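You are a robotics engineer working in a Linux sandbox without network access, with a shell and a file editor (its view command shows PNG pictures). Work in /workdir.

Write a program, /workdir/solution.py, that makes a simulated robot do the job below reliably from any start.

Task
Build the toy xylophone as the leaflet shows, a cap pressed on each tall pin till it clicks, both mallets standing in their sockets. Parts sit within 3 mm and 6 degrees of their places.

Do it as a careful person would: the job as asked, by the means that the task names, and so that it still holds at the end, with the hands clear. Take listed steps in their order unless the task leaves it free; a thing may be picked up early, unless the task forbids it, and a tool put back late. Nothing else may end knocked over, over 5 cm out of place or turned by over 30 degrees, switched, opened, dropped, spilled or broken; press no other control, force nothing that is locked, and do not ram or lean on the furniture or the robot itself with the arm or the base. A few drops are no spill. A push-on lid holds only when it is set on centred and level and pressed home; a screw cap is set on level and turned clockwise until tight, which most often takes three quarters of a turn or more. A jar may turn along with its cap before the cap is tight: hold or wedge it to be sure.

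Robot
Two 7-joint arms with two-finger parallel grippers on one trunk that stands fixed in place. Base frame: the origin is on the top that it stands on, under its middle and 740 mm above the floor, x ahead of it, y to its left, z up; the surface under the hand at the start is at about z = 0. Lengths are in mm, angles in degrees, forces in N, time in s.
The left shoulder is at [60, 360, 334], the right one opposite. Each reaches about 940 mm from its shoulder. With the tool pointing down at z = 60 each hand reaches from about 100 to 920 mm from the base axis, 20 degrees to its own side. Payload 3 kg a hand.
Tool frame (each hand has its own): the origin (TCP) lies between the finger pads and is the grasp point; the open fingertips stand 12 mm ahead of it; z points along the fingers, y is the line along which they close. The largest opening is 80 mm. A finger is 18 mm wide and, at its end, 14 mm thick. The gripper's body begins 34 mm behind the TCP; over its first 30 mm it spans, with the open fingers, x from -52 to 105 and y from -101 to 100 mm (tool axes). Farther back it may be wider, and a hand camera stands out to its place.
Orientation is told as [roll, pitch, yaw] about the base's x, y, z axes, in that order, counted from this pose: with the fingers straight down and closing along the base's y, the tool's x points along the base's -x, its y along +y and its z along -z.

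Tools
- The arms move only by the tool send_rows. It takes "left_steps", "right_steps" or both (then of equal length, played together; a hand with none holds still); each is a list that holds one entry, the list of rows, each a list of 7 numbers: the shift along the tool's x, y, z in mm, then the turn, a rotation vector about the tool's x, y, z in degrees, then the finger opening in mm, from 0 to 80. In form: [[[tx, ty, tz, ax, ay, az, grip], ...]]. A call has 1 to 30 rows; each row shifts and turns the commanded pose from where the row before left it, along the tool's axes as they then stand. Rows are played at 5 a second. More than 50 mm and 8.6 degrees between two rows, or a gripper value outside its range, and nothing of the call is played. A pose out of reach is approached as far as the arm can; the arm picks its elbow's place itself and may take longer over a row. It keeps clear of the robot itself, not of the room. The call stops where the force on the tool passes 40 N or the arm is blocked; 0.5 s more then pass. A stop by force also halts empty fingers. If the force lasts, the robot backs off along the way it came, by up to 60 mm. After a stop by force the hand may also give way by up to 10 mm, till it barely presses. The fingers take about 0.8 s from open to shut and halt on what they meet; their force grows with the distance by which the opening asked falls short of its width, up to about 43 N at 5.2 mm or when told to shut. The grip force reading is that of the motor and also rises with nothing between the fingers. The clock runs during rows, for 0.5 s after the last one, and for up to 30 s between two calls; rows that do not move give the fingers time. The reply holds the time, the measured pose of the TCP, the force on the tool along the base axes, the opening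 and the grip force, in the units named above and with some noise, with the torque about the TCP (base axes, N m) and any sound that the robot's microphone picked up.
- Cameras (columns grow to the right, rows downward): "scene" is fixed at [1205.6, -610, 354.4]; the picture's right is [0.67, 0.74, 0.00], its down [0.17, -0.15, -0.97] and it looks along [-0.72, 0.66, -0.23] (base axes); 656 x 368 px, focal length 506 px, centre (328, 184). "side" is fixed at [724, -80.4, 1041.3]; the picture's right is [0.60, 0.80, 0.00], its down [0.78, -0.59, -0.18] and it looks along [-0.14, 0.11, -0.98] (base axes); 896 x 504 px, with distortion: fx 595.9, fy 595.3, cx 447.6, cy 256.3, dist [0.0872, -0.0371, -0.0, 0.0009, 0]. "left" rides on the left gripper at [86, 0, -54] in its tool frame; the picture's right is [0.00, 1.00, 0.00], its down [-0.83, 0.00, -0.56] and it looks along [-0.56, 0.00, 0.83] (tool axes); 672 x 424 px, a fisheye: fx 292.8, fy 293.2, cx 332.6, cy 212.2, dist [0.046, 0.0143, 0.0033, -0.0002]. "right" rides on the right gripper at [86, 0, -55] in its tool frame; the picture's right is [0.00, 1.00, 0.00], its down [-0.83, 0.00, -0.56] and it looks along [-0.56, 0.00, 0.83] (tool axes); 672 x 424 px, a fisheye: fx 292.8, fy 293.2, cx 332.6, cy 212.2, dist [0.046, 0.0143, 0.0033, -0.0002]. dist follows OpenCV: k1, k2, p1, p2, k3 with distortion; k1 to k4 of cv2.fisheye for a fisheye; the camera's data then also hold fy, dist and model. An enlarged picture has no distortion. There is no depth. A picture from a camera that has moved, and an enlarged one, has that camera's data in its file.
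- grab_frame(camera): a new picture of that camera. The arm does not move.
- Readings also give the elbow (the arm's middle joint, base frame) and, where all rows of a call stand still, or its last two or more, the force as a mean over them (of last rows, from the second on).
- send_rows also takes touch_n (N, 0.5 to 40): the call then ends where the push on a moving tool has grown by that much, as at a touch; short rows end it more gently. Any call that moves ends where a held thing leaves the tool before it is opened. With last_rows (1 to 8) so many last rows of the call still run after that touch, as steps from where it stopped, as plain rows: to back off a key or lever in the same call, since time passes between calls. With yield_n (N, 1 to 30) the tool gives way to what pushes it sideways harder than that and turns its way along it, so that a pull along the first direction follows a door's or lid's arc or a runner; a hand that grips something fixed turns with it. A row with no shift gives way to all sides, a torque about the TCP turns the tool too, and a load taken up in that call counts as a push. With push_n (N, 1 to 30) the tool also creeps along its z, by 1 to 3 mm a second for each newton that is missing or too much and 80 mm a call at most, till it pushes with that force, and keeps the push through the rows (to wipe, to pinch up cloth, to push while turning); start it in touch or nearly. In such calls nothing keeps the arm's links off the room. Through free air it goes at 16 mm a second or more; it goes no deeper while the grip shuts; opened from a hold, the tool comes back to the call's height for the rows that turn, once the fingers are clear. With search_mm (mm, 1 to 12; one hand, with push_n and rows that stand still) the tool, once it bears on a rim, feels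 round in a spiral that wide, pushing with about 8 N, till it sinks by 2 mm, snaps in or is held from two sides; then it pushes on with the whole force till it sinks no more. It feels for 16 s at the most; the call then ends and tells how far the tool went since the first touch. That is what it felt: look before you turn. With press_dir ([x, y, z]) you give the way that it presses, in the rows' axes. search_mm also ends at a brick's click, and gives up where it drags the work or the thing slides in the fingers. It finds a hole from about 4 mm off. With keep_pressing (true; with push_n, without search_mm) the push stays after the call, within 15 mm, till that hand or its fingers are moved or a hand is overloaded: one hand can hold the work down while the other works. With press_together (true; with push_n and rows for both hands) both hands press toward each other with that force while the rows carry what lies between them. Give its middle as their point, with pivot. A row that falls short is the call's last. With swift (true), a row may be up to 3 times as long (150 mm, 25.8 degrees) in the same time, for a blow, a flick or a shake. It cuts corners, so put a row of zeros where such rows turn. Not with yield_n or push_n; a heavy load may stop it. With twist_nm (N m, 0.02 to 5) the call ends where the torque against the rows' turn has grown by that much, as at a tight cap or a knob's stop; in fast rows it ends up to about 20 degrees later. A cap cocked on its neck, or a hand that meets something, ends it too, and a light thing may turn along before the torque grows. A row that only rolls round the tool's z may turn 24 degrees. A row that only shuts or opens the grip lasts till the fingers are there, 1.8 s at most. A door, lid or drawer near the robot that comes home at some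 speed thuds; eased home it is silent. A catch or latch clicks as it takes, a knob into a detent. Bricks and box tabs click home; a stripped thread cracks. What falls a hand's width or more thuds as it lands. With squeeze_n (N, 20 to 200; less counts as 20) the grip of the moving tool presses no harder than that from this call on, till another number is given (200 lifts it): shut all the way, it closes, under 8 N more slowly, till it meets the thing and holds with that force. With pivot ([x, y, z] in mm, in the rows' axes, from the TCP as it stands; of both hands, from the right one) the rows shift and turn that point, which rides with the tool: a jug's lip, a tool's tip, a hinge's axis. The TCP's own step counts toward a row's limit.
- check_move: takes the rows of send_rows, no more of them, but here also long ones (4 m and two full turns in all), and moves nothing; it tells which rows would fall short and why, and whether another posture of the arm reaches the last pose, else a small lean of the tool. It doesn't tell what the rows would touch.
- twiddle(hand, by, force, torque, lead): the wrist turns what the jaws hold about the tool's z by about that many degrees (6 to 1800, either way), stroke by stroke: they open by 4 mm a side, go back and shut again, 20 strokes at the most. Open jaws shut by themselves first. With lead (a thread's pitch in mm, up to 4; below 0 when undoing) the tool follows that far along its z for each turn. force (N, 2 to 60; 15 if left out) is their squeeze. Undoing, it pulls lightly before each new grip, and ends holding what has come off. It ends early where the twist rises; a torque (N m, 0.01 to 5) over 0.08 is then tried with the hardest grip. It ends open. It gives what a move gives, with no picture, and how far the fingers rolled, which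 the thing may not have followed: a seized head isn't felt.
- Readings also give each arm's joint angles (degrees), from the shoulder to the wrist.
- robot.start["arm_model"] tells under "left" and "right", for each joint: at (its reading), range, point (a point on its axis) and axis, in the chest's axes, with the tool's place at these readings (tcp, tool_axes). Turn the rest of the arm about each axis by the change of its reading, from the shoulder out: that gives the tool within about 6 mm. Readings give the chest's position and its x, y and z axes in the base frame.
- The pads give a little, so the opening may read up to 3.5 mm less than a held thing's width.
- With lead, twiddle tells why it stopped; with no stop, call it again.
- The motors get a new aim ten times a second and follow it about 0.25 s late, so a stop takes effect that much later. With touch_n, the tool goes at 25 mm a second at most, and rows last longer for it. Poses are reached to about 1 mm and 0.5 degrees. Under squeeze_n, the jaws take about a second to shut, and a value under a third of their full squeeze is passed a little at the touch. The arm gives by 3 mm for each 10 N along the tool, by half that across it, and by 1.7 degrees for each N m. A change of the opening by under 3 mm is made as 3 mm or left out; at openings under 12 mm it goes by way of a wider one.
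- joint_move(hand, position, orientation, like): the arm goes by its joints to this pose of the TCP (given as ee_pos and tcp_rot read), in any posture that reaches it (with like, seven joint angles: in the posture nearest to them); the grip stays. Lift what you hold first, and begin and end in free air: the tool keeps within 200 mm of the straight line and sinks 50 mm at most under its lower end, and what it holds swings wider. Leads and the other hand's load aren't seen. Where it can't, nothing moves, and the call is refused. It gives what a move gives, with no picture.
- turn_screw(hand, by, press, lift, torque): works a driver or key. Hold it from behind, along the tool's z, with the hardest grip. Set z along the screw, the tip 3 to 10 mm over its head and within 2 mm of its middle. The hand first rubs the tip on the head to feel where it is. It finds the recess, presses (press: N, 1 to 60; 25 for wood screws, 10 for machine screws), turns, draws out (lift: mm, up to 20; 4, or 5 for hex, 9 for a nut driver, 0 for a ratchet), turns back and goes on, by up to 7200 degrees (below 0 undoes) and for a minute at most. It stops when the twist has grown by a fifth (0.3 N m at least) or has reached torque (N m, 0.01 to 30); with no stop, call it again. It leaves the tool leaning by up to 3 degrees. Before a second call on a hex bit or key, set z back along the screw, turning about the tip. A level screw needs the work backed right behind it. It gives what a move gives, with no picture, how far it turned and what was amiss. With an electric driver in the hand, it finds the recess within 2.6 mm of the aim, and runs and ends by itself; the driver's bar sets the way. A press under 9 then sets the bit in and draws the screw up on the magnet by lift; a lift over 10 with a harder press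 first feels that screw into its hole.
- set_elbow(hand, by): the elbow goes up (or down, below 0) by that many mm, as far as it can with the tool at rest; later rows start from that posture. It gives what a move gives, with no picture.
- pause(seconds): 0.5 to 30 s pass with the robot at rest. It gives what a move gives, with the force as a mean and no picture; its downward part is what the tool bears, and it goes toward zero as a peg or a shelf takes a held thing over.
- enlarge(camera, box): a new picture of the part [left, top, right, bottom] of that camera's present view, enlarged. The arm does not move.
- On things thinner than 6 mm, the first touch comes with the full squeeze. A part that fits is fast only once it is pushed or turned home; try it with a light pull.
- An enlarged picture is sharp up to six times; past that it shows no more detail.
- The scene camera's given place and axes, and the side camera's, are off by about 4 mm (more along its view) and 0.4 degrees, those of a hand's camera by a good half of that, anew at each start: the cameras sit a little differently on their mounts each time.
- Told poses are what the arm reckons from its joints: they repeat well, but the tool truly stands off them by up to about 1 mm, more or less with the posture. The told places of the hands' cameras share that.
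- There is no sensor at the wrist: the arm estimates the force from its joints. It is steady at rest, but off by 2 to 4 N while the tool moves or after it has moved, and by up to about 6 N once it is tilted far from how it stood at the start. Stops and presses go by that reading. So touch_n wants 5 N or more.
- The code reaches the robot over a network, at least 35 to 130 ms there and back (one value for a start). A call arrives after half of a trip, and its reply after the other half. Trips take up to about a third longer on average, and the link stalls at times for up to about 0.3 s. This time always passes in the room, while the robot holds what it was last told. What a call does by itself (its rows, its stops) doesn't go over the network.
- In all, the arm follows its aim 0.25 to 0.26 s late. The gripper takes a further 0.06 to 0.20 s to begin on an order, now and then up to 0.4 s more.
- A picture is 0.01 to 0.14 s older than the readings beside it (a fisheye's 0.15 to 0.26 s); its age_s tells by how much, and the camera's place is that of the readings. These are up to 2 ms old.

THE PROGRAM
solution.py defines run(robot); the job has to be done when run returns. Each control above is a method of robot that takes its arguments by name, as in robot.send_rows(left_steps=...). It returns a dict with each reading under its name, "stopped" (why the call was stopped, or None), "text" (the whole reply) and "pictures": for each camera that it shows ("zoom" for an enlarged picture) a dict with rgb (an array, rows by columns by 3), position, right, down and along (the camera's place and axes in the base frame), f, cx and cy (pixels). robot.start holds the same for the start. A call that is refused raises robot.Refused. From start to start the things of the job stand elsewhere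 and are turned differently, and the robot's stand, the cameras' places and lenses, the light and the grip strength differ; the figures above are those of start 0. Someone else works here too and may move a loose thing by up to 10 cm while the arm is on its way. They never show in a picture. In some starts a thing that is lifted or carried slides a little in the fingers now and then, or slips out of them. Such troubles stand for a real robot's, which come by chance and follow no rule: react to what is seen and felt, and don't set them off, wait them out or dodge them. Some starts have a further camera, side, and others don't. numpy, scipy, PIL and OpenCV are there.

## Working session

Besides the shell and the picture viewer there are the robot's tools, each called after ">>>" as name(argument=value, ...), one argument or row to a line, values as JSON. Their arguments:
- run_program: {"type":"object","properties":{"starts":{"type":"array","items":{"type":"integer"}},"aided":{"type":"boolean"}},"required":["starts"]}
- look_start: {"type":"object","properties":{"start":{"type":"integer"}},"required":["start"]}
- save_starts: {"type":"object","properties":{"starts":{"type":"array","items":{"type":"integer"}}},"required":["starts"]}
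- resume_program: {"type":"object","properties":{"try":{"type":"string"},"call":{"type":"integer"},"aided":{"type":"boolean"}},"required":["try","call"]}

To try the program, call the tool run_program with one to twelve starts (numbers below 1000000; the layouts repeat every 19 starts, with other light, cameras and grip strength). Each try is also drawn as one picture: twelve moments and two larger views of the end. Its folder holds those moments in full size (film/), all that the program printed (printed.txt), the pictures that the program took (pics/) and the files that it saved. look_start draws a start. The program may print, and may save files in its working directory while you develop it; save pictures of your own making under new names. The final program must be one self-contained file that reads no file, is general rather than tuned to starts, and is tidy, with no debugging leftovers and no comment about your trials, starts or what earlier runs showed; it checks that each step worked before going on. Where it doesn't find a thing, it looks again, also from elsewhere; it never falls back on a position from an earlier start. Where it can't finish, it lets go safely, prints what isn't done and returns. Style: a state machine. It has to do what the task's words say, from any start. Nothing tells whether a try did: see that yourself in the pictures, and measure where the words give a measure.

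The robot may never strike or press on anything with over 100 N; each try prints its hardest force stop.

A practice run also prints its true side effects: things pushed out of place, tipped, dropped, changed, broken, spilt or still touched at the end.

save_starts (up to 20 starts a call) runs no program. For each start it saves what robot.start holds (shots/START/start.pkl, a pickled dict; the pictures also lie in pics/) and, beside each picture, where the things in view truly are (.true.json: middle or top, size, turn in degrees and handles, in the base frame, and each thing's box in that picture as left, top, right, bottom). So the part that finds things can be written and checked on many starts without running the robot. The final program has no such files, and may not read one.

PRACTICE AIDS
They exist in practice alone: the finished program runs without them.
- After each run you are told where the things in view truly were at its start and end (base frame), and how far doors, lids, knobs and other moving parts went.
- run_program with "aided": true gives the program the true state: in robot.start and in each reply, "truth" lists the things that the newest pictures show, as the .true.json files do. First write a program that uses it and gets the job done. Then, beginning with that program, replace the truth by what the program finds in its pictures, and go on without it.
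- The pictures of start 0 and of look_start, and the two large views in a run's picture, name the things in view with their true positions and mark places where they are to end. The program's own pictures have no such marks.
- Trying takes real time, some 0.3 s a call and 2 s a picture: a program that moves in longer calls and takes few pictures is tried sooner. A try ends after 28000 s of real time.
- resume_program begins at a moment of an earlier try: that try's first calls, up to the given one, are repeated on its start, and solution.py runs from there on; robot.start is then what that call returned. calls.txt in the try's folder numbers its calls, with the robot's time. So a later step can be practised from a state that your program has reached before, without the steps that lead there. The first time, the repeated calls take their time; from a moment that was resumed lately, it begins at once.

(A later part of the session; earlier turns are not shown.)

>>> run_program(
  starts=[0,1,7,8,9,10,11,13,14,15,16,18],
)

```text
start 0: the program ran to its end; ended at 784 s after 705 calls; force stops 0; side effects: none; picture: runs/018_start0/film.png
truly, at the start (base frame, mm): xylophone frame middle [539.0, -184.0, 26.0], turned -153.0 degrees; red xylophone bar middle [450.0, 190.0, 5.0], turned -90.0 degrees; orange xylophone bar middle [450.0, 150.0, 5.0], turned -90.0 degrees; yellow xylophone bar middle [460.0, 110.0, 5.0], turned -90.0 degrees; green xylophone bar middle [460.0, 70.0, 5.0], turned -90.0 degrees; teal xylophone bar middle [618.0, 283.0, 5.0], turned -88.0 degrees; blue xylophone bar middle [605.0, 230.0, 5.0], turned -90.0 degrees; purple xylophone bar middle [605.0, 190.0, 5.0], turned -90.0 degrees; pink xylophone bar middle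 [585.0, 150.0, 5.0], turned -90.0 degrees; xylophone mallet middle [451.0, 230.0, 10.0], turned -90.0 degrees; xylophone mallet middle [437.0, 289.0, 10.0], turned -96.0 degrees; pin cap middle [650.0, 65.0, 8.0], turned -160.0 degrees; pin cap middle [665.0, -2.0, 8.0], turned -17.0 degrees; pin cap middle [575.0, -5.0, 8.0], turned -44.0 degrees; pin cap middle [561.0, 76.0, 8.0], turned -152.0 degrees; pin cap middle [600.0, 51.0, 8.0], turned 104.0 degrees
truly, at the end (base frame, mm): xylophone frame middle [538.0, -184.0, 26.0], turned -153.0 degrees; red xylophone bar middle [653.0, -124.0, 35.0], turned 27.0 degrees; orange xylophone bar middle [620.0, -141.0, 35.0], turned -152.0 degrees; yellow xylophone bar middle [587.0, -157.0, 35.0], turned -153.0 degrees; green xylophone bar middle [554.0, -176.0, 35.0], turned -153.0 degrees; teal xylophone bar middle [521.0, -192.0, 35.0], turned -153.0 degrees; blue xylophone bar middle [488.0, -209.0, 35.0], turned -153.0 degrees; purple xylophone bar middle [456.0, -226.0, 35.0], turned -153.0 degrees; pink xylophone bar middle [422.0, -243.0, 35.0], turned -154.0 degrees; xylophone mallet middle [495.0, -286.0, 86.0], turned 11.0 degrees; xylophone mallet middle [455.0, -308.0, 86.0], turned 12.0 degrees; pin cap middle [436.0, -268.0, 49.0], turned -176.0 degrees; pin cap middle [638.0, -176.0, 49.0], turned -37.0 degrees; pin cap middle [604.0, -191.0, 49.0], turned -69.0 degrees; pin cap middle [503.0, -237.0, 49.0], turned 176.0 degrees; pin cap middle [537.0, -222.0, 49.0], turned 87.0 degrees

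start 1: the program ran to its end; ended at 889 s after 736 calls; force stops 1, the hardest at 40 N; side effects: none; picture: runs/018_start1/film.png
truly, at the start (base frame, mm): xylophone frame middle [528.0, -210.0, 26.0], turned 98.0 degrees; red xylophone bar middle [450.0, 140.0, 5.0], turned -90.0 degrees; orange xylophone bar middle [450.0, 100.0, 5.0], turned -90.0 degrees; yellow xylophone bar middle [460.0, 60.0, 5.0], turned -90.0 degrees; green xylophone bar middle [460.0, 20.0, 5.0], turned -90.0 degrees; teal xylophone bar middle [648.0, 242.0, 5.0], turned -100.0 degrees; blue xylophone bar middle [605.0, 180.0, 5.0], turned -90.0 degrees; purple xylophone bar middle [605.0, 140.0, 5.0], turned -90.0 degrees; pink xylophone bar middle [585.0, 100.0, 5.0], turned -90.0 degrees; xylophone mallet middle [451.0, 180.0, 10.0], turned -90.0 degrees; xylophone mallet middle [447.0, 245.0, 10.0], turned -89.0 degrees; pin cap middle [668.0, -49.0, 8.0], turned 139.0 degrees; pin cap middle [676.0, 4.0, 8.0], turned 116.0 degrees; pin cap middle [586.0, 27.0, 8.0], turned -52.0 degrees; pin cap middle [565.0, -18.0, 8.0], turned 61.0 degrees; pin cap middle [640.0, 22.0, 8.0], turned -71.0 degrees
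truly, at the end (base frame, mm): xylophone frame middle [526.0, -213.0, 26.0], turned 98.0 degrees; red xylophone bar middle [544.0, -341.0, 35.0], turned -82.0 degrees; orange xylophone bar middle [538.0, -305.0, 35.0], turned -82.0 degrees; yellow xylophone bar middle [533.0, -268.0, 35.0], turned -82.0 degrees; green xylophone bar middle [528.0, -231.0, 35.0], turned -82.0 degrees; teal xylophone bar middle [524.0, -195.0, 35.0], turned 98.0 degrees; blue xylophone bar middle [519.0, -158.0, 35.0], turned -82.0 degrees; purple xylophone bar middle [513.0, -121.0, 35.0], turned -82.0 degrees; pink xylophone bar middle [508.0, -85.0, 35.0], turned -82.0 degrees; xylophone mallet middle [443.0, -139.0, 86.0], turned 23.0 degrees; xylophone mallet middle [436.0, -95.0, 86.0], turned 128.0 degrees; pin cap middle [500.0, -310.0, 49.0], turned 151.0 degrees; pin cap middle [489.0, -200.0, 49.0], turned 107.0 degrees; pin cap middle [497.0, -273.0, 49.0], turned -59.0 degrees; pin cap middle [502.0, -347.0, 49.0], turned 31.0 degrees; pin cap middle [493.0, -236.0, 49.0], turned -105.0 degrees
Trouble: stopped in row 3 (right hand): the force on the tool passed its limit at 40 N (the readings are from after the stop); the commanded pose is now the measured one

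start 7: the program ran to its end; ended at 996 s after 1020 calls; force stops 0; side effects: none; picture: runs/018_start7/film.png
truly, at the start (base frame, mm): xylophone frame middle [457.0, -69.0, 26.0], turned 134.0 degrees; red xylophone bar middle [148.0, 134.0, 5.0], turned -45.0 degrees; orange xylophone bar middle [177.0, 106.0, 5.0], turned -45.0 degrees; yellow xylophone bar middle [212.0, 85.0, 5.0], turned -45.0 degrees; green xylophone bar middle [247.0, 34.0, 5.0], turned -32.0 degrees; teal xylophone bar middle [206.0, 333.0, 5.0], turned -41.0 degrees; blue xylophone bar middle [262.0, 312.0, 5.0], turned -50.0 degrees; purple xylophone bar middle [258.0, 244.0, 5.0], turned -45.0 degrees; pink xylophone bar middle [272.0, 202.0, 5.0], turned -45.0 degrees; xylophone mallet middle [121.0, 163.0, 10.0], turned -45.0 degrees; xylophone mallet middle [68.0, 196.0, 10.0], turned -49.0 degrees; pin cap middle [390.0, 218.0, 8.0], turned 108.0 degrees; pin cap middle [370.0, 129.0, 8.0], turned 167.0 degrees; pin cap middle [335.0, 152.0, 8.0], turned -59.0 degrees; pin cap middle [347.0, 195.0, 8.0], turned -180.0 degrees; pin cap middle [419.0, 144.0, 8.0], turned 146.0 degrees
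truly, at the end (base frame, mm): xylophone frame middle [457.0, -73.0, 26.0], turned 134.0 degrees; red xylophone bar middle [548.0, -166.0, 35.0], turned -46.0 degrees; orange xylophone bar middle [522.0, -139.0, 35.0], turned -46.0 degrees; yellow xylophone bar middle [496.0, -112.0, 35.0], turned -46.0 degrees; green xylophone bar middle [471.0, -86.0, 35.0], turned -45.0 degrees; teal xylophone bar middle [444.0, -59.0, 35.0], turned 134.0 degrees; blue xylophone bar middle [419.0, -33.0, 35.0], turned -45.0 degrees; purple xylophone bar middle [392.0, -8.0, 35.0], turned -46.0 degrees; pink xylophone bar middle [367.0, 20.0, 35.0], turned -46.0 degrees; xylophone mallet middle [347.0, -63.0, 86.0], turned 135.0 degrees; xylophone mallet middle [315.0, -31.0, 86.0], turned 92.0 degrees; pin cap middle [371.0, -28.0, 49.0], turned 22.0 degrees; pin cap middle [518.0, -194.0, 49.0], turned 126.0 degrees; pin cap middle [445.0, -111.0, 49.0], turned -89.0 degrees; pin cap middle [420.0, -83.0, 49.0], turned 156.0 degrees; pin cap middle [494.0, -166.0, 49.0], turned 113.0 degrees

start 8: the program ran to its end; ended at 942 s after 834 calls; force stops 0; side effects: none; picture: runs/018_start8/film.png
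truly, at the start (base frame, mm): xylophone frame middle [499.0, -52.0, 26.0], turned 138.0 degrees; red xylophone bar middle [149.0, 134.0, 5.0], turned -45.0 degrees; orange xylophone bar middle [177.0, 106.0, 5.0], turned -45.0 degrees; yellow xylophone bar middle [214.0, 88.0, 5.0], turned -46.0 degrees; green xylophone bar middle [233.0, 37.0, 5.0], turned -41.0 degrees; teal xylophone bar middle [313.0, 313.0, 5.0], turned 48.0 degrees; blue xylophone bar middle [230.0, 272.0, 5.0], turned -45.0 degrees; purple xylophone bar middle [258.0, 244.0, 5.0], turned -45.0 degrees; pink xylophone bar middle [292.0, 208.0, 5.0], turned -46.0 degrees; xylophone mallet middle [121.0, 163.0, 10.0], turned -45.0 degrees; xylophone mallet middle [69.0, 189.0, 10.0], turned -44.0 degrees; pin cap middle [409.0, 126.0, 8.0], turned 29.0 degrees; pin cap middle [410.0, 188.0, 8.0], turned 137.0 degrees; pin cap middle [339.0, 110.0, 8.0], turned 84.0 degrees; pin cap middle [444.0, 160.0, 8.0], turned -159.0 degrees; pin cap middle [378.0, 210.0, 8.0], turned 145.0 degrees
truly, at the end (base frame, mm): xylophone frame middle [500.0, -53.0, 26.0], turned 138.0 degrees; red xylophone bar middle [597.0, -139.0, 35.0], turned -42.0 degrees; orange xylophone bar middle [569.0, -114.0, 35.0], turned -42.0 degrees; yellow xylophone bar middle [542.0, -90.0, 35.0], turned -42.0 degrees; green xylophone bar middle [514.0, -66.0, 35.0], turned -42.0 degrees; teal xylophone bar middle [487.0, -40.0, 35.0], turned -41.0 degrees; blue xylophone bar middle [459.0, -16.0, 35.0], turned -41.0 degrees; purple xylophone bar middle [432.0, 9.0, 35.0], turned -42.0 degrees; pink xylophone bar middle [404.0, 33.0, 35.0], turned -42.0 degrees; xylophone mallet middle [389.0, -51.0, 86.0], turned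 138.0 degrees; xylophone mallet middle [246.0, 8.0, 10.0], turned 123.0 degrees; pin cap middle [570.0, -170.0, 49.0], turned 10.0 degrees; pin cap middle [490.0, -92.0, 49.0], turned 116.0 degrees; pin cap middle [438.0, -40.0, 49.0], turned 62.0 degrees; pin cap middle [544.0, -144.0, 49.0], turned 144.0 degrees; pin cap middle [411.0, -14.0, 49.0], turned 132.0 degrees
Trouble: the green bar stands on a pin
Trouble: the fingers did not close on the ball
Trouble: the mallet's ball is not seen
Trouble: the mallet's ball is not seen
Trouble: the mallet's ball is not seen
Trouble: the mallet's ball is not seen
Trouble: the mallet's ball is not seen
Trouble: the mallet's ball is not seen
Trouble: the mallet's ball is not seen
Trouble: the mallet's ball is not seen
Trouble: the mallet's ball is not seen
Trouble: the mallet's ball is not seen
Not done: a mallet in socket 2

start 9: the program ran to its end; ended at 800 s after 706 calls; force stops 0; side effects: none; picture: runs/018_start9/film.png
truly, at the start (base frame, mm): xylophone frame middle [542.0, -145.0, 26.0], turned -21.0 degrees; red xylophone bar middle [450.0, 240.0, 5.0], turned -90.0 degrees; orange xylophone bar middle [450.0, 200.0, 5.0], turned -90.0 degrees; yellow xylophone bar middle [464.0, 47.0, 5.0], turned -87.0 degrees; green xylophone bar middle [439.0, 137.0, 5.0], turned -100.0 degrees; teal xylophone bar middle [643.0, 336.0, 5.0], turned -95.0 degrees; blue xylophone bar middle [627.0, 284.0, 5.0], turned -95.0 degrees; purple xylophone bar middle [605.0, 240.0, 5.0], turned -90.0 degrees; pink xylophone bar middle [585.0, 200.0, 5.0], turned -90.0 degrees; xylophone mallet middle [451.0, 280.0, 10.0], turned -90.0 degrees; xylophone mallet middle [477.0, 337.0, 10.0], turned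 -78.0 degrees; pin cap middle [650.0, 159.0, 8.0], turned -80.0 degrees; pin cap middle [590.0, 140.0, 8.0], turned -90.0 degrees; pin cap middle [585.0, 59.0, 8.0], turned -87.0 degrees; pin cap middle [678.0, 199.0, 8.0], turned -101.0 degrees; pin cap middle [615.0, 95.0, 8.0], turned 75.0 degrees
truly, at the end (base frame, mm): xylophone frame middle [541.0, -145.0, 26.0], turned -21.0 degrees; red xylophone bar middle [419.0, -99.0, 35.0], turned 159.0 degrees; orange xylophone bar middle [455.0, -112.0, 35.0], turned 159.0 degrees; yellow xylophone bar middle [488.0, -125.0, 35.0], turned -21.0 degrees; green xylophone bar middle [524.0, -137.0, 35.0], turned 159.0 degrees; teal xylophone bar middle [558.0, -151.0, 35.0], turned 159.0 degrees; blue xylophone bar middle [593.0, -164.0, 35.0], turned 159.0 degrees; purple xylophone bar middle [627.0, -177.0, 35.0], turned 159.0 degrees; pink xylophone bar middle [662.0, -190.0, 35.0], turned -21.0 degrees; xylophone mallet middle [688.0, -123.0, 86.0], turned 24.0 degrees; xylophone mallet middle [646.0, -108.0, 86.0], turned 24.0 degrees; pin cap middle [672.0, -164.0, 49.0], turned 137.0 degrees; pin cap middle [570.0, -120.0, 49.0], turned -112.0 degrees; pin cap middle [435.0, -60.0, 49.0], turned -102.0 degrees; pin cap middle [604.0, -135.0, 49.0], turned -119.0 degrees; pin cap middle [536.0, -105.0, 49.0], turned 63.0 degrees
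Trouble: the cap is not between the fingers

start 10: the program ran to its end; ended at 876 s after 764 calls; force stops 0; side effects: none; picture: runs/018_start10/film.png
truly, at the start (base frame, mm): xylophone frame middle [542.0, -98.0, 26.0], turned 90.0 degrees; red xylophone bar middle [450.0, 240.0, 5.0], turned -90.0 degrees; orange xylophone bar middle [450.0, 200.0, 5.0], turned -90.0 degrees; yellow xylophone bar middle [460.0, 160.0, 5.0], turned -90.0 degrees; green xylophone bar middle [458.0, 107.0, 5.0], turned -83.0 degrees; teal xylophone bar middle [625.0, 340.0, 5.0], turned -97.0 degrees; blue xylophone bar middle [645.0, 286.0, 5.0], turned -89.0 degrees; purple xylophone bar middle [605.0, 240.0, 5.0], turned -90.0 degrees; pink xylophone bar middle [585.0, 200.0, 5.0], turned -90.0 degrees; xylophone mallet middle [451.0, 280.0, 10.0], turned -90.0 degrees; xylophone mallet middle [437.0, 333.0, 10.0], turned -86.0 degrees; pin cap middle [666.0, 118.0, 8.0], turned 171.0 degrees; pin cap middle [555.0, 170.0, 8.0], turned -90.0 degrees; pin cap middle [619.0, 112.0, 8.0], turned -82.0 degrees; pin cap middle [625.0, 170.0, 8.0], turned -90.0 degrees; pin cap middle [556.0, 125.0, 8.0], turned -104.0 degrees
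truly, at the end (base frame, mm): xylophone frame middle [541.0, -97.0, 26.0], turned 90.0 degrees; red xylophone bar middle [542.0, -226.0, 35.0], turned -90.0 degrees; orange xylophone bar middle [541.0, -190.0, 35.0], turned -91.0 degrees; yellow xylophone bar middle [541.0, -153.0, 35.0], turned -90.0 degrees; green xylophone bar middle [541.0, -116.0, 35.0], turned -90.0 degrees; teal xylophone bar middle [541.0, -79.0, 35.0], turned -91.0 degrees; blue xylophone bar middle [542.0, -42.0, 35.0], turned -90.0 degrees; purple xylophone bar middle [542.0, -5.0, 35.0], turned -90.0 degrees; pink xylophone bar middle [542.0, 33.0, 35.0], turned -90.0 degrees; xylophone mallet middle [469.0, -12.0, 86.0], turned 45.0 degrees; xylophone mallet middle [470.0, 33.0, 86.0], turned 44.0 degrees; pin cap middle [504.0, -153.0, 49.0], turned 141.0 degrees; pin cap middle [511.0, -5.0, 49.0], turned -111.0 degrees; pin cap middle [499.0, -227.0, 49.0], turned -114.0 degrees; pin cap middle [512.0, 32.0, 49.0], turned -111.0 degrees; pin cap middle [505.0, -116.0, 49.0], turned -179.0 degrees
Trouble: the purple bar stands on a pin

start 11: the program ran to its end; ended at 776 s after 720 calls; force stops 0; side effects: none; picture: runs/018_start11/film.png
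truly, at the start (base frame, mm): xylophone frame middle [531.0, -202.0, 26.0], turned 10.0 degrees; red xylophone bar middle [450.0, 140.0, 5.0], turned -90.0 degrees; orange xylophone bar middle [450.0, 100.0, 5.0], turned -90.0 degrees; yellow xylophone bar middle [460.0, 60.0, 5.0], turned -90.0 degrees; green xylophone bar middle [454.0, 15.0, 5.0], turned -90.0 degrees; teal xylophone bar middle [657.0, 220.0, 5.0], turned -90.0 degrees; blue xylophone bar middle [605.0, 180.0, 5.0], turned -90.0 degrees; purple xylophone bar middle [605.0, 140.0, 5.0], turned -90.0 degrees; pink xylophone bar middle [585.0, 100.0, 5.0], turned -90.0 degrees; xylophone mallet middle [451.0, 180.0, 10.0], turned -90.0 degrees; xylophone mallet middle [487.0, 240.0, 10.0], turned -94.0 degrees; pin cap middle [654.0, -13.0, 8.0], turned -87.0 degrees; pin cap middle [645.0, 34.0, 8.0], turned -153.0 degrees; pin cap middle [559.0, 38.0, 8.0], turned -68.0 degrees; pin cap middle [603.0, 60.0, 8.0], turned -96.0 degrees; pin cap middle [677.0, 92.0, 8.0], turned -58.0 degrees
truly, at the end (base frame, mm): xylophone frame middle [530.0, -202.0, 26.0], turned 11.0 degrees; red xylophone bar middle [402.0, -225.0, 35.0], turned -169.0 degrees; orange xylophone bar middle [439.0, -219.0, 35.0], turned -169.0 degrees; yellow xylophone bar middle [475.0, -212.0, 35.0], turned -169.0 degrees; green xylophone bar middle [511.0, -205.0, 35.0], turned -169.0 degrees; teal xylophone bar middle [548.0, -198.0, 35.0], turned 11.0 degrees; blue xylophone bar middle [584.0, -191.0, 35.0], turned 10.0 degrees; purple xylophone bar middle [621.0, -185.0, 35.0], turned 11.0 degrees; pink xylophone bar middle [656.0, -178.0, 35.0], turned -170.0 degrees; xylophone mallet middle [600.0, -115.0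, 86.0], turned 131.0 degrees; xylophone mallet middle [644.0, -107.0, 86.0], turned 25.0 degrees; pin cap middle [505.0, -170.0, 49.0], turned -57.0 degrees; pin cap middle [578.0, -160.0, 49.0], turned -172.0 degrees; pin cap middle [468.0, -176.0, 49.0], turned -74.0 degrees; pin cap middle [542.0, -165.0, 49.0], turned -114.0 degrees; pin cap middle [615.0, -155.0, 49.0], turned -73.0 degrees
Trouble: the orange bar is not between the fingers
Trouble: a finger touched something beside the blue bar
Trouble: the cap is not where it was
Trouble: the cap is not where it was
Trouble: the cap is not where it was
Trouble: the cap is not where it was
Trouble: the cap is not where it was
Trouble: the cap is not where it was
Trouble: the cap is not where it was
Trouble: the cap is not where it was

start 13: the program ran to its end; ended at 721 s after 656 calls; force stops 0; side effects: none; picture: runs/018_start13/film.png
truly, at the start (base frame, mm): xylophone frame middle [551.0, -40.0, 26.0], turned 9.0 degrees; red xylophone bar middle [450.0, 240.0, 5.0], turned -90.0 degrees; orange xylophone bar middle [450.0, 200.0, 5.0], turned -90.0 degrees; yellow xylophone bar middle [460.0, 160.0, 5.0], turned -90.0 degrees; green xylophone bar middle [460.0, 120.0, 5.0], turned -90.0 degrees; teal xylophone bar middle [610.0, 334.0, 5.0], turned -105.0 degrees; blue xylophone bar middle [605.0, 280.0, 5.0], turned -90.0 degrees; purple xylophone bar middle [605.0, 240.0, 5.0], turned -90.0 degrees; pink xylophone bar middle [585.0, 200.0, 5.0], turned -90.0 degrees; xylophone mallet middle [451.0, 280.0, 10.0], turned -90.0 degrees; xylophone mallet middle [448.0, 339.0, 10.0], turned -94.0 degrees; pin cap middle [675.0, 170.0, 8.0], turned -90.0 degrees; pin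 cap middle [591.0, 155.0, 8.0], turned 31.0 degrees; pin cap middle [637.0, 137.0, 8.0], turned -59.0 degrees; pin cap middle [596.0, 115.0, 8.0], turned -105.0 degrees; pin cap middle [675.0, 210.0, 8.0], turned -90.0 degrees
truly, at the end (base frame, mm): xylophone frame middle [549.0, -36.0, 26.0], turned 9.0 degrees; red xylophone bar middle [421.0, -57.0, 35.0], turned -171.0 degrees; orange xylophone bar middle [458.0, -51.0, 35.0], turned -171.0 degrees; yellow xylophone bar middle [494.0, -45.0, 35.0], turned -171.0 degrees; green xylophone bar middle [531.0, -39.0, 35.0], turned -171.0 degrees; teal xylophone bar middle [567.0, -33.0, 35.0], turned -171.0 degrees; blue xylophone bar middle [604.0, -27.0, 35.0], turned -170.0 degrees; purple xylophone bar middle [640.0, -22.0, 35.0], turned -171.0 degrees; pink xylophone bar middle [677.0, -16.0, 35.0], turned -171.0 degrees; xylophone mallet middle [622.0, 48.0, 86.0], turned 39.0 degrees; xylophone mallet middle [666.0, 55.0, 86.0], turned 40.0 degrees; pin cap middle [636.0, 8.0, 49.0], turned -105.0 degrees; pin cap middle [525.0, -4.0, 49.0], turned 10.0 degrees; pin cap middle [562.0, 0.0, 49.0], turned -81.0 degrees; pin cap middle [414.0, -15.0, 49.0], turned -119.0 degrees; pin cap middle [672.0, 13.0, 49.0], turned -105.0 degrees

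start 14: the program ran to its end; ended at 796 s after 724 calls; force stops 0; side effects: none; picture: runs/018_start14/film.png
truly, at the start (base frame, mm): xylophone frame middle [535.0, -109.0, 26.0], turned 94.0 degrees; red xylophone bar middle [450.0, 240.0, 5.0], turned -90.0 degrees; orange xylophone bar middle [450.0, 200.0, 5.0], turned -90.0 degrees; yellow xylophone bar middle [460.0, 160.0, 5.0], turned -90.0 degrees; green xylophone bar middle [427.0, 88.0, 5.0], turned -88.0 degrees; teal xylophone bar middle [616.0, 342.0, 5.0], turned -81.0 degrees; blue xylophone bar middle [607.0, 290.0, 5.0], turned -90.0 degrees; purple xylophone bar middle [605.0, 240.0, 5.0], turned -90.0 degrees; pink xylophone bar middle [585.0, 200.0, 5.0], turned -90.0 degrees; xylophone mallet middle [451.0, 280.0, 10.0], turned -90.0 degrees; xylophone mallet middle [461.0, 339.0, 10.0], turned -95.0 degrees; pin cap middle [575.0, 136.0, 8.0], turned -39.0 degrees; pin cap middle [555.0, 170.0, 8.0], turned -90.0 degrees; pin cap middle [614.0, 124.0, 8.0], turned 2.0 degrees; pin cap middle [604.0, 83.0, 8.0], turned 148.0 degrees; pin cap middle [675.0, 210.0, 8.0], turned -90.0 degrees
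truly, at the end (base frame, mm): xylophone frame middle [534.0, -109.0, 26.0], turned 94.0 degrees; red xylophone bar middle [542.0, -238.0, 35.0], turned -87.0 degrees; orange xylophone bar middle [540.0, -201.0, 35.0], turned -86.0 degrees; yellow xylophone bar middle [537.0, -164.0, 35.0], turned -85.0 degrees; green xylophone bar middle [534.0, -127.0, 35.0], turned -86.0 degrees; teal xylophone bar middle [532.0, -91.0, 35.0], turned -86.0 degrees; blue xylophone bar middle [530.0, -53.0, 35.0], turned -86.0 degrees; purple xylophone bar middle [527.0, -17.0, 35.0], turned -86.0 degrees; pink xylophone bar middle [525.0, 21.0, 35.0], turned -85.0 degrees; xylophone mallet middle [456.0, -29.0, 86.0], turned 34.0 degrees; xylophone mallet middle [453.0, 17.0, 86.0], turned 49.0 degrees; pin cap middle [499.0, -92.0, 49.0], turned -51.0 degrees; pin cap middle [498.0, -55.0, 49.0], turned -107.0 degrees; pin cap middle [496.0, 19.0, 49.0], turned -11.0 degrees; pin cap middle [501.0, -204.0, 49.0], turned 148.0 degrees; pin cap middle [497.0, -18.0, 49.0], turned -125.0 degrees

start 15: the program ran to its end; ended at 785 s after 710 calls; force stops 0; side effects: none; picture: runs/018_start15/film.png
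truly, at the start (base frame, mm): xylophone frame middle [536.0, -234.0, 26.0], turned -6.0 degrees; red xylophone bar middle [450.0, 140.0, 5.0], turned -90.0 degrees; orange xylophone bar middle [450.0, 100.0, 5.0], turned -90.0 degrees; yellow xylophone bar middle [460.0, 60.0, 5.0], turned -90.0 degrees; green xylophone bar middle [453.0, 12.0, 5.0], turned -96.0 degrees; teal xylophone bar middle [641.0, 237.0, 5.0], turned -80.0 degrees; blue xylophone bar middle [612.0, 186.0, 5.0], turned -89.0 degrees; purple xylophone bar middle [605.0, 140.0, 5.0], turned -90.0 degrees; pink xylophone bar middle [585.0, 100.0, 5.0], turned -90.0 degrees; xylophone mallet middle [451.0, 180.0, 10.0], turned -90.0 degrees; xylophone mallet middle [483.0, 238.0, 10.0], turned -85.0 degrees; pin cap middle [670.0, 47.0, 8.0], turned 26.0 degrees; pin cap middle [661.0, 81.0, 8.0], turned -82.0 degrees; pin cap middle [594.0, -22.0, 8.0], turned -104.0 degrees; pin cap middle [553.0, -12.0, 8.0], turned -124.0 degrees; pin cap middle [627.0, 30.0, 8.0], turned -178.0 degrees
truly, at the end (base frame, mm): xylophone frame middle [534.0, -235.0, 26.0], turned -5.0 degrees; red xylophone bar middle [406.0, -223.0, 35.0], turned 174.0 degrees; orange xylophone bar middle [442.0, -226.0, 35.0], turned 175.0 degrees; yellow xylophone bar middle [480.0, -229.0, 35.0], turned 175.0 degrees; green xylophone bar middle [515.0, -233.0, 35.0], turned -5.0 degrees; teal xylophone bar middle [553.0, -236.0, 35.0], turned 174.0 degrees; blue xylophone bar middle [590.0, -240.0, 35.0], turned -6.0 degrees; purple xylophone bar middle [626.0, -244.0, 35.0], turned 175.0 degrees; pink xylophone bar middle [663.0, -248.0, 35.0], turned 175.0 degrees; xylophone mallet middle [626.0, -171.0, 86.0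], turned 9.0 degrees; xylophone mallet middle [670.0, -176.0, 86.0], turned 9.0 degrees; pin cap middle [629.0, -214.0, 49.0], turned 16.0 degrees; pin cap middle [666.0, -218.0, 49.0], turned -111.0 degrees; pin cap middle [519.0, -197.0, 49.0], turned -116.0 degrees; pin cap middle [483.0, -193.0, 49.0], turned -173.0 degrees; pin cap middle [593.0, -208.0, 49.0], turned 153.0 degrees
Trouble: a finger touched something beside the red bar

start 16: the program ran to its end; ended at 795 s after 694 calls; force stops 2, the hardest at 79 N; side effects: none; picture: runs/018_start16/film.png
truly, at the start (base frame, mm): xylophone frame middle [476.0, -55.0, 26.0], turned 133.0 degrees; red xylophone bar middle [148.0, 134.0, 5.0], turned -45.0 degrees; orange xylophone bar middle [177.0, 106.0, 5.0], turned -45.0 degrees; yellow xylophone bar middle [212.0, 85.0, 5.0], turned -45.0 degrees; green xylophone bar middle [249.0, 53.0, 5.0], turned -44.0 degrees; teal xylophone bar middle [216.0, 326.0, 5.0], turned -41.0 degrees; blue xylophone bar middle [230.0, 272.0, 5.0], turned -45.0 degrees; purple xylophone bar middle [258.0, 244.0, 5.0], turned -45.0 degrees; pink xylophone bar middle [272.0, 202.0, 5.0], turned -45.0 degrees; xylophone mallet middle [121.0, 163.0, 10.0], turned -45.0 degrees; xylophone mallet middle [52.0, 157.0, 10.0], turned -48.0 degrees; pin cap middle [325.0, 166.0, 8.0], turned 131.0 degrees; pin cap middle [354.0, 127.0, 8.0], turned -67.0 degrees; pin cap middle [341.0, 261.0, 8.0], turned 116.0 degrees; pin cap middle [369.0, 178.0, 8.0], turned -9.0 degrees; pin cap middle [411.0, 195.0, 8.0], turned 87.0 degrees
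truly, at the end (base frame, mm): xylophone frame middle [476.0, -55.0, 26.0], turned 132.0 degrees; red xylophone bar middle [563.0, -150.0, 35.0], turned -48.0 degrees; orange xylophone bar middle [538.0, -123.0, 35.0], turned -48.0 degrees; yellow xylophone bar middle [513.0, -96.0, 35.0], turned -48.0 degrees; green xylophone bar middle [488.0, -69.0, 35.0], turned -48.0 degrees; teal xylophone bar middle [463.0, -42.0, 35.0], turned -47.0 degrees; blue xylophone bar middle [439.0, -14.0, 35.0], turned -48.0 degrees; purple xylophone bar middle [414.0, 13.0, 35.0], turned -47.0 degrees; pink xylophone bar middle [389.0, 40.0, 35.0], turned -47.0 degrees; xylophone mallet middle [365.0, -41.0, 86.0], turned 132.0 degrees; xylophone mallet middle [335.0, -8.0, 86.0], turned 133.0 degrees; pin cap middle [415.0, -36.0, 49.0], turned 110.0 degrees; pin cap middle [532.0, -179.0, 49.0], turned -85.0 degrees; pin cap middle [367.0, 21.0, 49.0], turned 109.0 degrees; pin cap middle [462.0, -93.0, 49.0], turned -41.0 degrees; pin cap middle [486.0, -121.0, 49.0], turned 50.0 degrees

start 18: the program ran to its end; ended at 833 s after 1342 calls; force stops 0; side effects: none; picture: runs/018_start18/film.png
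truly, at the start (base frame, mm): xylophone frame middle [512.0, -41.0, 26.0], turned -174.0 degrees; red xylophone bar middle [149.0, 134.0, 5.0], turned -45.0 degrees; orange xylophone bar middle [177.0, 106.0, 5.0], turned -45.0 degrees; yellow xylophone bar middle [212.0, 85.0, 5.0], turned -45.0 degrees; green xylophone bar middle [240.0, 57.0, 5.0], turned -45.0 degrees; teal xylophone bar middle [224.0, 348.0, 5.0], turned -44.0 degrees; blue xylophone bar middle [234.0, 287.0, 5.0], turned -47.0 degrees; purple xylophone bar middle [258.0, 244.0, 5.0], turned -45.0 degrees; pink xylophone bar middle [272.0, 201.0, 5.0], turned -45.0 degrees; xylophone mallet middle [121.0, 163.0, 10.0], turned -45.0 degrees; xylophone mallet middle [106.0, 238.0, 10.0], turned -38.0 degrees; pin cap middle [352.0, 147.0, 8.0], turned 105.0 degrees; pin cap middle [417.0, 186.0, 8.0], turned -114.0 degrees; pin cap middle [386.0, 106.0, 8.0], turned 150.0 degrees; pin cap middle [330.0, 252.0, 8.0], turned -57.0 degrees; pin cap middle [301.0, 153.0, 8.0], turned -178.0 degrees
truly, at the end (base frame, mm): xylophone frame middle [510.0, -41.0, 26.0], turned -174.0 degrees; red xylophone bar middle [639.0, -27.0, 35.0], turned 6.0 degrees; orange xylophone bar middle [603.0, -31.0, 35.0], turned -174.0 degrees; yellow xylophone bar middle [565.0, -35.0, 35.0], turned 6.0 degrees; green xylophone bar middle [529.0, -39.0, 35.0], turned 6.0 degrees; teal xylophone bar middle [492.0, -43.0, 35.0], turned -174.0 degrees; blue xylophone bar middle [455.0, -47.0, 35.0], turned -175.0 degrees; purple xylophone bar middle [418.0, -50.0, 35.0], turned 6.0 degrees; pink xylophone bar middle [382.0, -54.0, 35.0], turned 6.0 degrees; xylophone mallet middle [434.0, -122.0, 86.0], turned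 127.0 degrees; xylophone mallet middle [106.0, 238.0, 10.0], turned -38.0 degrees; pin cap middle [496.0, -77.0, 49.0], turned 72.0 degrees; pin cap middle [533.0, -75.0, 49.0], turned -151.0 degrees; pin cap middle [606.0, -70.0, 49.0], turned 97.0 degrees; pin cap middle [385.0, -84.0, 49.0], turned -75.0 degrees; pin cap middle [459.0, -79.0, 49.0], turned 143.0 degrees
Trouble: no hand gets at the mallet
Trouble: no hand gets at the mallet
Trouble: no hand gets at the mallet
Trouble: no hand gets at the mallet
Trouble: no hand gets at the mallet
Trouble: no hand gets at the mallet
Trouble: no hand gets at the mallet
Trouble: no hand gets at the mallet
Trouble: no hand gets at the mallet
Trouble: no hand gets at the mallet
Trouble: no hand gets at the mallet
Not done: a mallet in socket 2
```

```bash
cd /workdir; cat dev/show.py; grep -n "limit" runs/018_start16/trace.txt runs/018_start1/trace.txt | cut -c1-330; python3 dev/show.py 018_start1 'passed its limit' 0 14 6 q | cut -c1-260
```

```text
import sys,re
# show.py run 'text' occurrence before after : compact lines around a trace line
f=f'/workdir/runs/{sys.argv[1]}/trace.txt';L=open(f).read().splitlines()
idx=[i for i,l in enumerate(L) if sys.argv[2] in l][int(sys.argv[3])]
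q=len(sys.argv)>6
for l in L[max(idx-int(sys.argv[4]),0):idx+int(sys.argv[5])+1]:
    if 'grab_frame' in l or 'enlarge' in l: print(l.split()[0],end=' ');continue
    if not q: l=re.sub(r' q \[.*?\]','',l)
    l=re.sub(r'stopped in row (\d+) \(\w+ hand\): ',r'STOP\1 ',l).replace('the force on the tool changed by as much as was asked; the','touch').replace(', ',',').replace('send ','').replace('  ->','')
    print(l.strip()[:190])
runs/018_start16/trace.txt:665:  #515 send r 5 {'push_n': 30} -> [414.5, -33.8, 52.1] [0.0, -0.6, 86.9] w 14.4 F [1.3, 0.8, 2.9] q [39, 22, 3, 140, -2, 18, -43] stopped in row 4 (right hand): the force on the tool passed its limit at 56 N (the readings are from after the ['heard: snap']
runs/018_start16/trace.txt:706:  #547 send r 5 {'push_n': 30} -> [390.8, -7.0, 52.3] [-0.1, 0.3, 87.4] w 14.4 F [-0.6, -3.0, 3.9] q [42, 22, 4, 139, -6, 19, -36] stopped in row 3 (right hand): the force on the tool passed its limit at 79 N (the readings are from after the ['heard: snap']
runs/018_start1/trace.txt:581:  #443 send r 3  -> [493.4, -235.2, 52.6] [0.0, -1.7, 52.7] w 24.4 F [-0.9, -0.5, -0.5] q [2, 19, 11, 146, -11, 14, -29] stopped in row 3 (right hand): the force on the tool passed its limit at 40 N (the readings are from after the 
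runs/018_start1/trace.txt:582:TROUBLE stopped in row 3 (right hand): the force on the tool passed its limit at 40 N (the readings are from after the stop); the commanded pose is now the measured one
STATE seat_cap a cap on the green bar's tall pin right t=502 cpu=54
#431 r 9 [496.1,-233.9,78.5] [0.0,-1.0,52.8] w 14.8 F [-0.9,-0.7,-0.8] q [1,15,13,146,-8,19,-31]
#432 #433 fit track_frame [527.7,-210.6,0.0] y97.6 t0.0 d [-0.15,-0.17,0.0] [0.0,0.0,0.0] n846 s0.87 f0.87 b0.85
#434 r 2 [496.0,-232.4,71.3] [0.5,-0.8,52.4] w 14.8 F [-2.9,-0.4,-0.6] q [2,16,13,146,-9,18,-30]
#435 r 2 [495.6,-232.9,70.3] [0.0,-1.1,52.9] w 14.8 F [-2.3,-0.2,-0.6] q [2,16,12,146,-9,17,-30]
#436 r 2 [496.0,-233.1,67.4] [0.2,-0.6,52.5] w 14.8 F [-2.1,-0.3,-0.9] q [2,17,12,146,-10,18,-30]
#437 r 2 [495.5,-233.0,68.6] [0.2,-0.6,52.5] w 14.8 F [-1.7,-0.1,-1.4] q [2,17,12,146,-10,18,-30]
#438 r 5 {'touch_n': 8} -> [495.8,-232.4,65.7] [0.2,-0.6,52.5] w 14.8 F [-2.2,0.1,-1.5] q [2,17,12,146,-10,18,-29] STOP3 touch commanded pose now l
#439 r 5 {'push_n': 10,'search_mm': 3} -> [493.6,-235.4,57.5] [0.2,-1.6,52.6] w 14.2 F [-0.8,-1.3,3.0] q [2,18,12,146,-10,15,-30] STOP5 it sank and bears again,or is held from two sides; the
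#440 r 5 {'push_n': 18} -> [493.7,-235.4,57.2] [0.0,-1.6,52.7] w 14.2 F [-6.3,-2.3,17.5] q [2,18,12,146,-10,15,-30]
#441 r 5 {'push_n': 30} -> [493.9,-234.7,53.0] [0.0,-1.7,52.7] w 14.4 F [-10.0,-1.7,26.2] q [2,19,11,146,-11,14,-29]  ['heard: snap']
#442 r 2 [493.7,-234.8,52.9] [0.0,-1.8,52.7] w 24.4 F [-0.2,0.3,0.3] q [2,19,11,146,-11,14,-29]
#443 r 3 [493.4,-235.2,52.6] [0.0,-1.7,52.7] w 24.4 F [-0.9,-0.5,-0.5] q [2,19,11,146,-11,14,-29] STOP3 the force on the tool passed its limit at 40 N (the readings are from after the
TROUBLE STOP3 the force on the tool passed its limit at 40 N (the readings are from after the stop); the commanded pose is now the measured one
STATE recover a cap on the green bar's tall pin right t=524 cpu=54
#444 r 3 [493.5,-234.9,67.8] [0.0,-1.8,52.7] w 24.4 F [-0.3,-1.5,0.0] q [1,16,13,147,-9,16,-30]
#445 r 2 [493.5,-235.2,95.2] [-0.1,-1.8,52.7] w 24.4 F [-0.9,-1.9,-0.6] q [-1,12,15,148,-6,20,-33]
STATE check_seat a cap on the green bar's tall pin right t=526 cpu=54
#446 
```

```bash
cd /workdir && python3 dev/show.py 018_start16 'passed its limit' 0 9 4 q | cut -c1-260;  python3 dev/show.py 018_start16 'passed its limit' 1 9 4 q | cut -c1-260; cat dev/capstat.py; grep -n "force" runs/018_start16/calls.txt | head -5; sed -n 1,3p runs/018_start16/calls.txt; grep -n "^ *51[3-6]" runs/018_start16/calls.txt | cut -c1-400
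```

```text
#507 #508 fit track_frame [475.8,-55.2,0.0] y132.1 t0.0 d [-0.35,0.25,0.0] [0.0,0.0,-0.0] n694 s0.85 f0.85 b0.85
#509 r 2 [414.7,-34.6,72.3] [0.0,-0.2,87.3] w 14.4 F [1.4,1.1,2.6] q [39,18,3,140,-2,21,-43]
#510 r 2 [414.9,-34.4,68.5] [0.1,-0.9,86.8] w 14.4 F [2.4,1.9,2.2] q [39,19,4,141,-1,20,-44]
#511 r 2 [414.9,-34.4,68.5] [0.4,-0.5,87.3] w 14.4 F [2.7,1.6,2.0] q [39,19,4,140,-2,21,-44]
#512 r 2 [414.6,-34.8,67.7] [0.0,-0.6,87.0] w 14.4 F [1.7,0.5,2.1] q [39,19,3,141,-2,20,-43]
#513 r 4 {'touch_n': 8} -> [414.7,-34.7,57.1] [0.0,-0.6,86.9] w 14.4 F [1.1,1.8,3.8] q [39,21,3,140,-2,18,-43] STOP4 touch commanded pose now l
#514 r 5 {'push_n': 18} -> [414.7,-34.7,56.8] [-0.1,-0.6,86.9] w 14.4 F [-2.9,-1.9,17.6] q [39,21,3,140,-2,18,-43]
#515 r 5 {'push_n': 30} -> [414.5,-33.8,52.1] [0.0,-0.6,86.9] w 14.4 F [1.3,0.8,2.9] q [39,22,3,140,-2,18,-43] STOP4 the force on the tool passed its limit at 56 N (the readings are from aft
#516 r 2 [414.5,-33.8,52.2] [0.0,-0.6,86.9] w 24.5 F [1.1,0.3,4.6] q [39,22,3,140,-2,18,-43]
#517 r 3 [414.8,-33.8,67.1] [0.0,-0.6,86.9] w 24.5 F [-1.4,-0.2,1.0] q [39,19,3,140,-2,20,-43]
#518 r 3 [414.2,-34.1,112.1] [0.0,-0.6,86.9] w 24.5 F [1.7,2.6,1.9] q [38,12,4,142,-1,26,-44]
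STATE check_seat a cap on the blue bar's tall pin right t=576 cpu=51
#539 r 7 [391.0,-7.5,79.0] [-0.3,0.3,87.4] w 14.6 F [1.4,1.1,2.3] q [41,18,5,140,-5,22,-37]
#540 #541 fit track_frame [475.5,-55.2,0.0] y132.1 t0.0 d [0.26,0.51,0.0] [0.0,0.0,-0.1] n643 s0.85 f0.85 b0.85
#542 r 2 [391.5,-6.5,73.4] [-0.3,0.2,86.9] w 14.6 F [1.2,1.1,2.5] q [41,19,5,140,-5,22,-36]
#543 r 2 [390.8,-7.6,70.0] [-0.3,0.2,86.9] w 14.6 F [1.6,0.7,1.7] q [41,19,5,140,-5,21,-36]
#544 r 2 [391.0,-7.4,69.3] [0.1,0.0,87.4] w 14.6 F [1.8,0.8,0.5] q [41,19,5,140,-5,21,-37]
#545 r 5 {'touch_n': 8} -> [390.9,-7.1,57.6] [-0.2,0.2,87.5] w 14.6 F [-1.7,-0.6,5.2] q [41,21,5,140,-6,20,-36]
#546 r 5 {'push_n': 18} -> [391.0,-6.5,56.9] [-0.3,0.1,87.5] w 14.4 F [-3.7,-2.6,19.1] q [41,21,5,140,-6,19,-36]
#547 r 5 {'push_n': 30} -> [390.8,-7.0,52.3] [-0.1,0.3,87.4] w 14.4 F [-0.6,-3.0,3.9] q [42,22,4,139,-6,19,-36] STOP3 the force on the tool passed its limit at 79 N (the readings are from af
#548 r 2 [391.6,-6.1,52.6] [-0.1,0.3,87.4] w 24.5 F [1.1,-0.3,1.3] q [42,22,4,139,-6,19,-36]
#549 r 3 [390.6,-6.6,66.9] [-0.1,0.3,87.4] w 24.3 F [0.4,0.4,2.5] q [41,20,5,140,-6,21,-36]
#550 r 3 [390.6,-6.7,112.1] [-0.3,0.2,87.4] w 24.3 F [0.5,0.6,0.3] q [40,13,7,141,-4,27,-38]
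STATE check_seat a cap on the purple bar's tall pin right t=609 cpu=53
import sys,re,glob,ast,numpy as np
kind=sys.argv[2] if len(sys.argv)>2 else 'seat_cap'
for f in sorted(glob.glob(f'/workdir/runs/{sys.argv[1]}*/trace.txt')):
    st=None;out=[];g=None
    for l in open(f):
        if l.startswith('STATE'): st=l.split()[1];continue
        if st!=kind: continue
        m=re.search(r'fit measure_grip (\[.*?\])',l)
        if m and g is None: g=ast.literal_eval(m.group(1))[2]-z
        m=re.search(r'-> (\[.*?\])',l)
        if m:
            z=ast.literal_eval(m.group(1))[2]
            if 'touch_n' in l: out.append('%.1f%s'%(z+(g or 0),'*' if 'stopped' in l else ''));gg=g;g=None
            elif 'push_n' in l: out[-1]+='>%s%.1f%s'%('S' if 'search' in l else '',z+(gg or 0),'!' if 'snap' in l else '')
    print(f.split('/')[-2],' '.join(out))
1 1.6 s send_rows
2 3.1 s send_rows
3 3.2 s check_move
513:513 569.5 s send_rows
514:514 571.1 s send_rows
515:515 572.6 s send_rows
516:516 573.8 s send_rows
```

```bash
cd /workdir && python3 dev/capstat.py 018; python3 dev/capstat.py 018 seat_bar; grep -h "push_n': 18" runs/018*/trace.txt | head -3 | cut -c1-200
```

```text
018_start0 57.3*>57.0>55.3! 65.2*>S58.3>57.9>57.1! 64.4*>S56.5! 66.5*>S57.9>57.5>56.4! 58.2*>56.7! 65.1*>S58.3>58.0>57.3! 64.7*>S58.1>56.9! 66.1*>S56.7!
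018_start1 64.2*>56.8! 57.7*>57.3>53.4! 58.3>58.1>53.5! 65.7*>S57.5>57.2>53.0! 64.8*>S58.0>56.7! 64.4*>S57.4>56.1! 63.1*>56.1! 63.8*>55.6!
018_start10 57.6>55.5! 58.8*>57.9>52.7! 58.4>56.9! 65.9*>S57.1>55.7! 66.0*>S58.2>56.4! 65.3*>S57.1>56.7>53.0! 63.6*>55.5! 63.7*>55.7!
018_start11 57.7*>56.5! 57.7>56.4! 64.1*>S57.7>57.4>53.2! 64.2*>S56.1! 57.8>56.7! 57.4>56.3! 65.6*>S57.5>56.1! 57.8>57.5>53.6!
018_start13 64.5*>57.9>56.9! 64.4*>S57.7>57.5>56.4! 58.5*>58.2>56.4! 63.4*>56.1! 66.9*>S58.7>57.5! 62.6*>56.7>56.6>54.6! 57.7>57.4>55.4! 57.3>55.9!
018_start14 65.6*>S57.5>56.2! 57.2>56.9>54.6! 58.0>57.6>54.3! 63.1*>55.7! 57.4*>56.0! 58.0*>56.8! 66.7*>S58.3>58.0>55.4! 57.7*>56.8!
018_start15 63.7*>57.0! 58.3>57.8>55.5! 57.6*>56.7! 58.0*>56.5! 66.8*>S58.2>57.3>56.4! 57.2>56.9>54.9! 58.2*>57.9>54.9! 57.9*>57.7>55.5!
018_start16 66.1*>S58.1>56.4! 57.8>56.1! 63.5*>57.5>55.8! 65.2*>S57.3>55.9! 63.5*>S55.7! 57.1*>56.8>52.1! 57.6>56.9>52.3! 57.6>54.3!
018_start18 58.0>57.6>53.2! 57.9>56.5! 63.7*>57.0>56.5>52.4! 57.9>57.5>52.2! 57.6>56.4! 63.6*>57.1>56.0! 57.3*>55.9! 64.7*>S57.9>57.5>53.4!
018_start7 57.6>56.3! 64.4*>S57.3>55.8! 63.0*>56.7>55.6! 65.2*>S56.0! 63.9*>56.6>55.4! 65.7*>S57.6>57.3>53.2! 66.3*>S58.4>58.0>52.3! 58.2*>56.9!
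018_start8 63.2*>56.3! 64.3*>S56.5! 63.5*>56.1! 58.3>57.9>54.1! 57.7*>57.4>53.3! 57.7*>57.5>53.3! 64.2*>58.0>57.2! 63.6*>57.1>57.0>52.9!
018_start9 57.7>57.4>55.5! 57.4*>56.3! 65.1*>S57.2>56.1! 57.9>57.5>56.1! 62.5*>55.4! 64.3*>S57.4>57.1>55.2! 63.3*>57.4>57.2>53.9! 57.3>57.1>55.4!
018_start0 52.8 52.1 51.7 53.3 52.6 52.4 52.8 53.0
018_start1 53.7 52.5 53.2 52.8 52.8 53.0 52.5 52.5
018_start10 52.6 52.7 52.5 52.1 52.4 53.3 57.9* 53.1 52.2
018_start11 53.5 53.3 52.6 53.3 52.2 53.8 53.0 52.2
018_start13 54.1 53.1 53.1 52.4 52.5 52.9 52.3 52.4
018_start14 52.2 52.9 54.4 52.6 53.0 51.9 52.0 52.4
018_start15 52.3 51.6 52.7 52.9 54.7 54.9 52.3 53.1
018_start16 52.1 53.2 53.3 53.1 53.8 52.4 53.6 52.8
018_start18 53.3 53.0 52.6 51.7 52.7 52.5 53.6 53.2
018_start7 53.1 51.6 52.6 52.3 52.9 53.2 52.2 52.1
018_start8 52.8 53.2 52.8 63.3* 63.7*>S44.9 53.0 54.4 53.7 53.5
018_start9 53.0 53.5 52.1 52.8 52.6 54.3 53.8 54.3
  #352 send r 5 {'push_n': 18} -> [673.0, -161.4, 57.0] [0.2, -0.5, 27.2] w 14.6 F [-4.4, -2.2, 17.3] q [11, 40, 8, 105, -8, 36, -4]  
  #385 send r 5 {'push_n': 18} -> [638.9, -176.8, 57.9] [0.3, -1.2, 27.8] w 14.2 F [-7.6, -2.5, 19.7] q [10, 35, 8, 114, -8, 30, -5]  
  #453 send r 5 {'push_n': 18} -> [572.1, -206.8, 57.5] [-0.3, -0.8, 42.1] w 14.9 F [-3.6, -0.5, 17.8] q [5, 27, 10, 130, -11, 23, -17]  
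```

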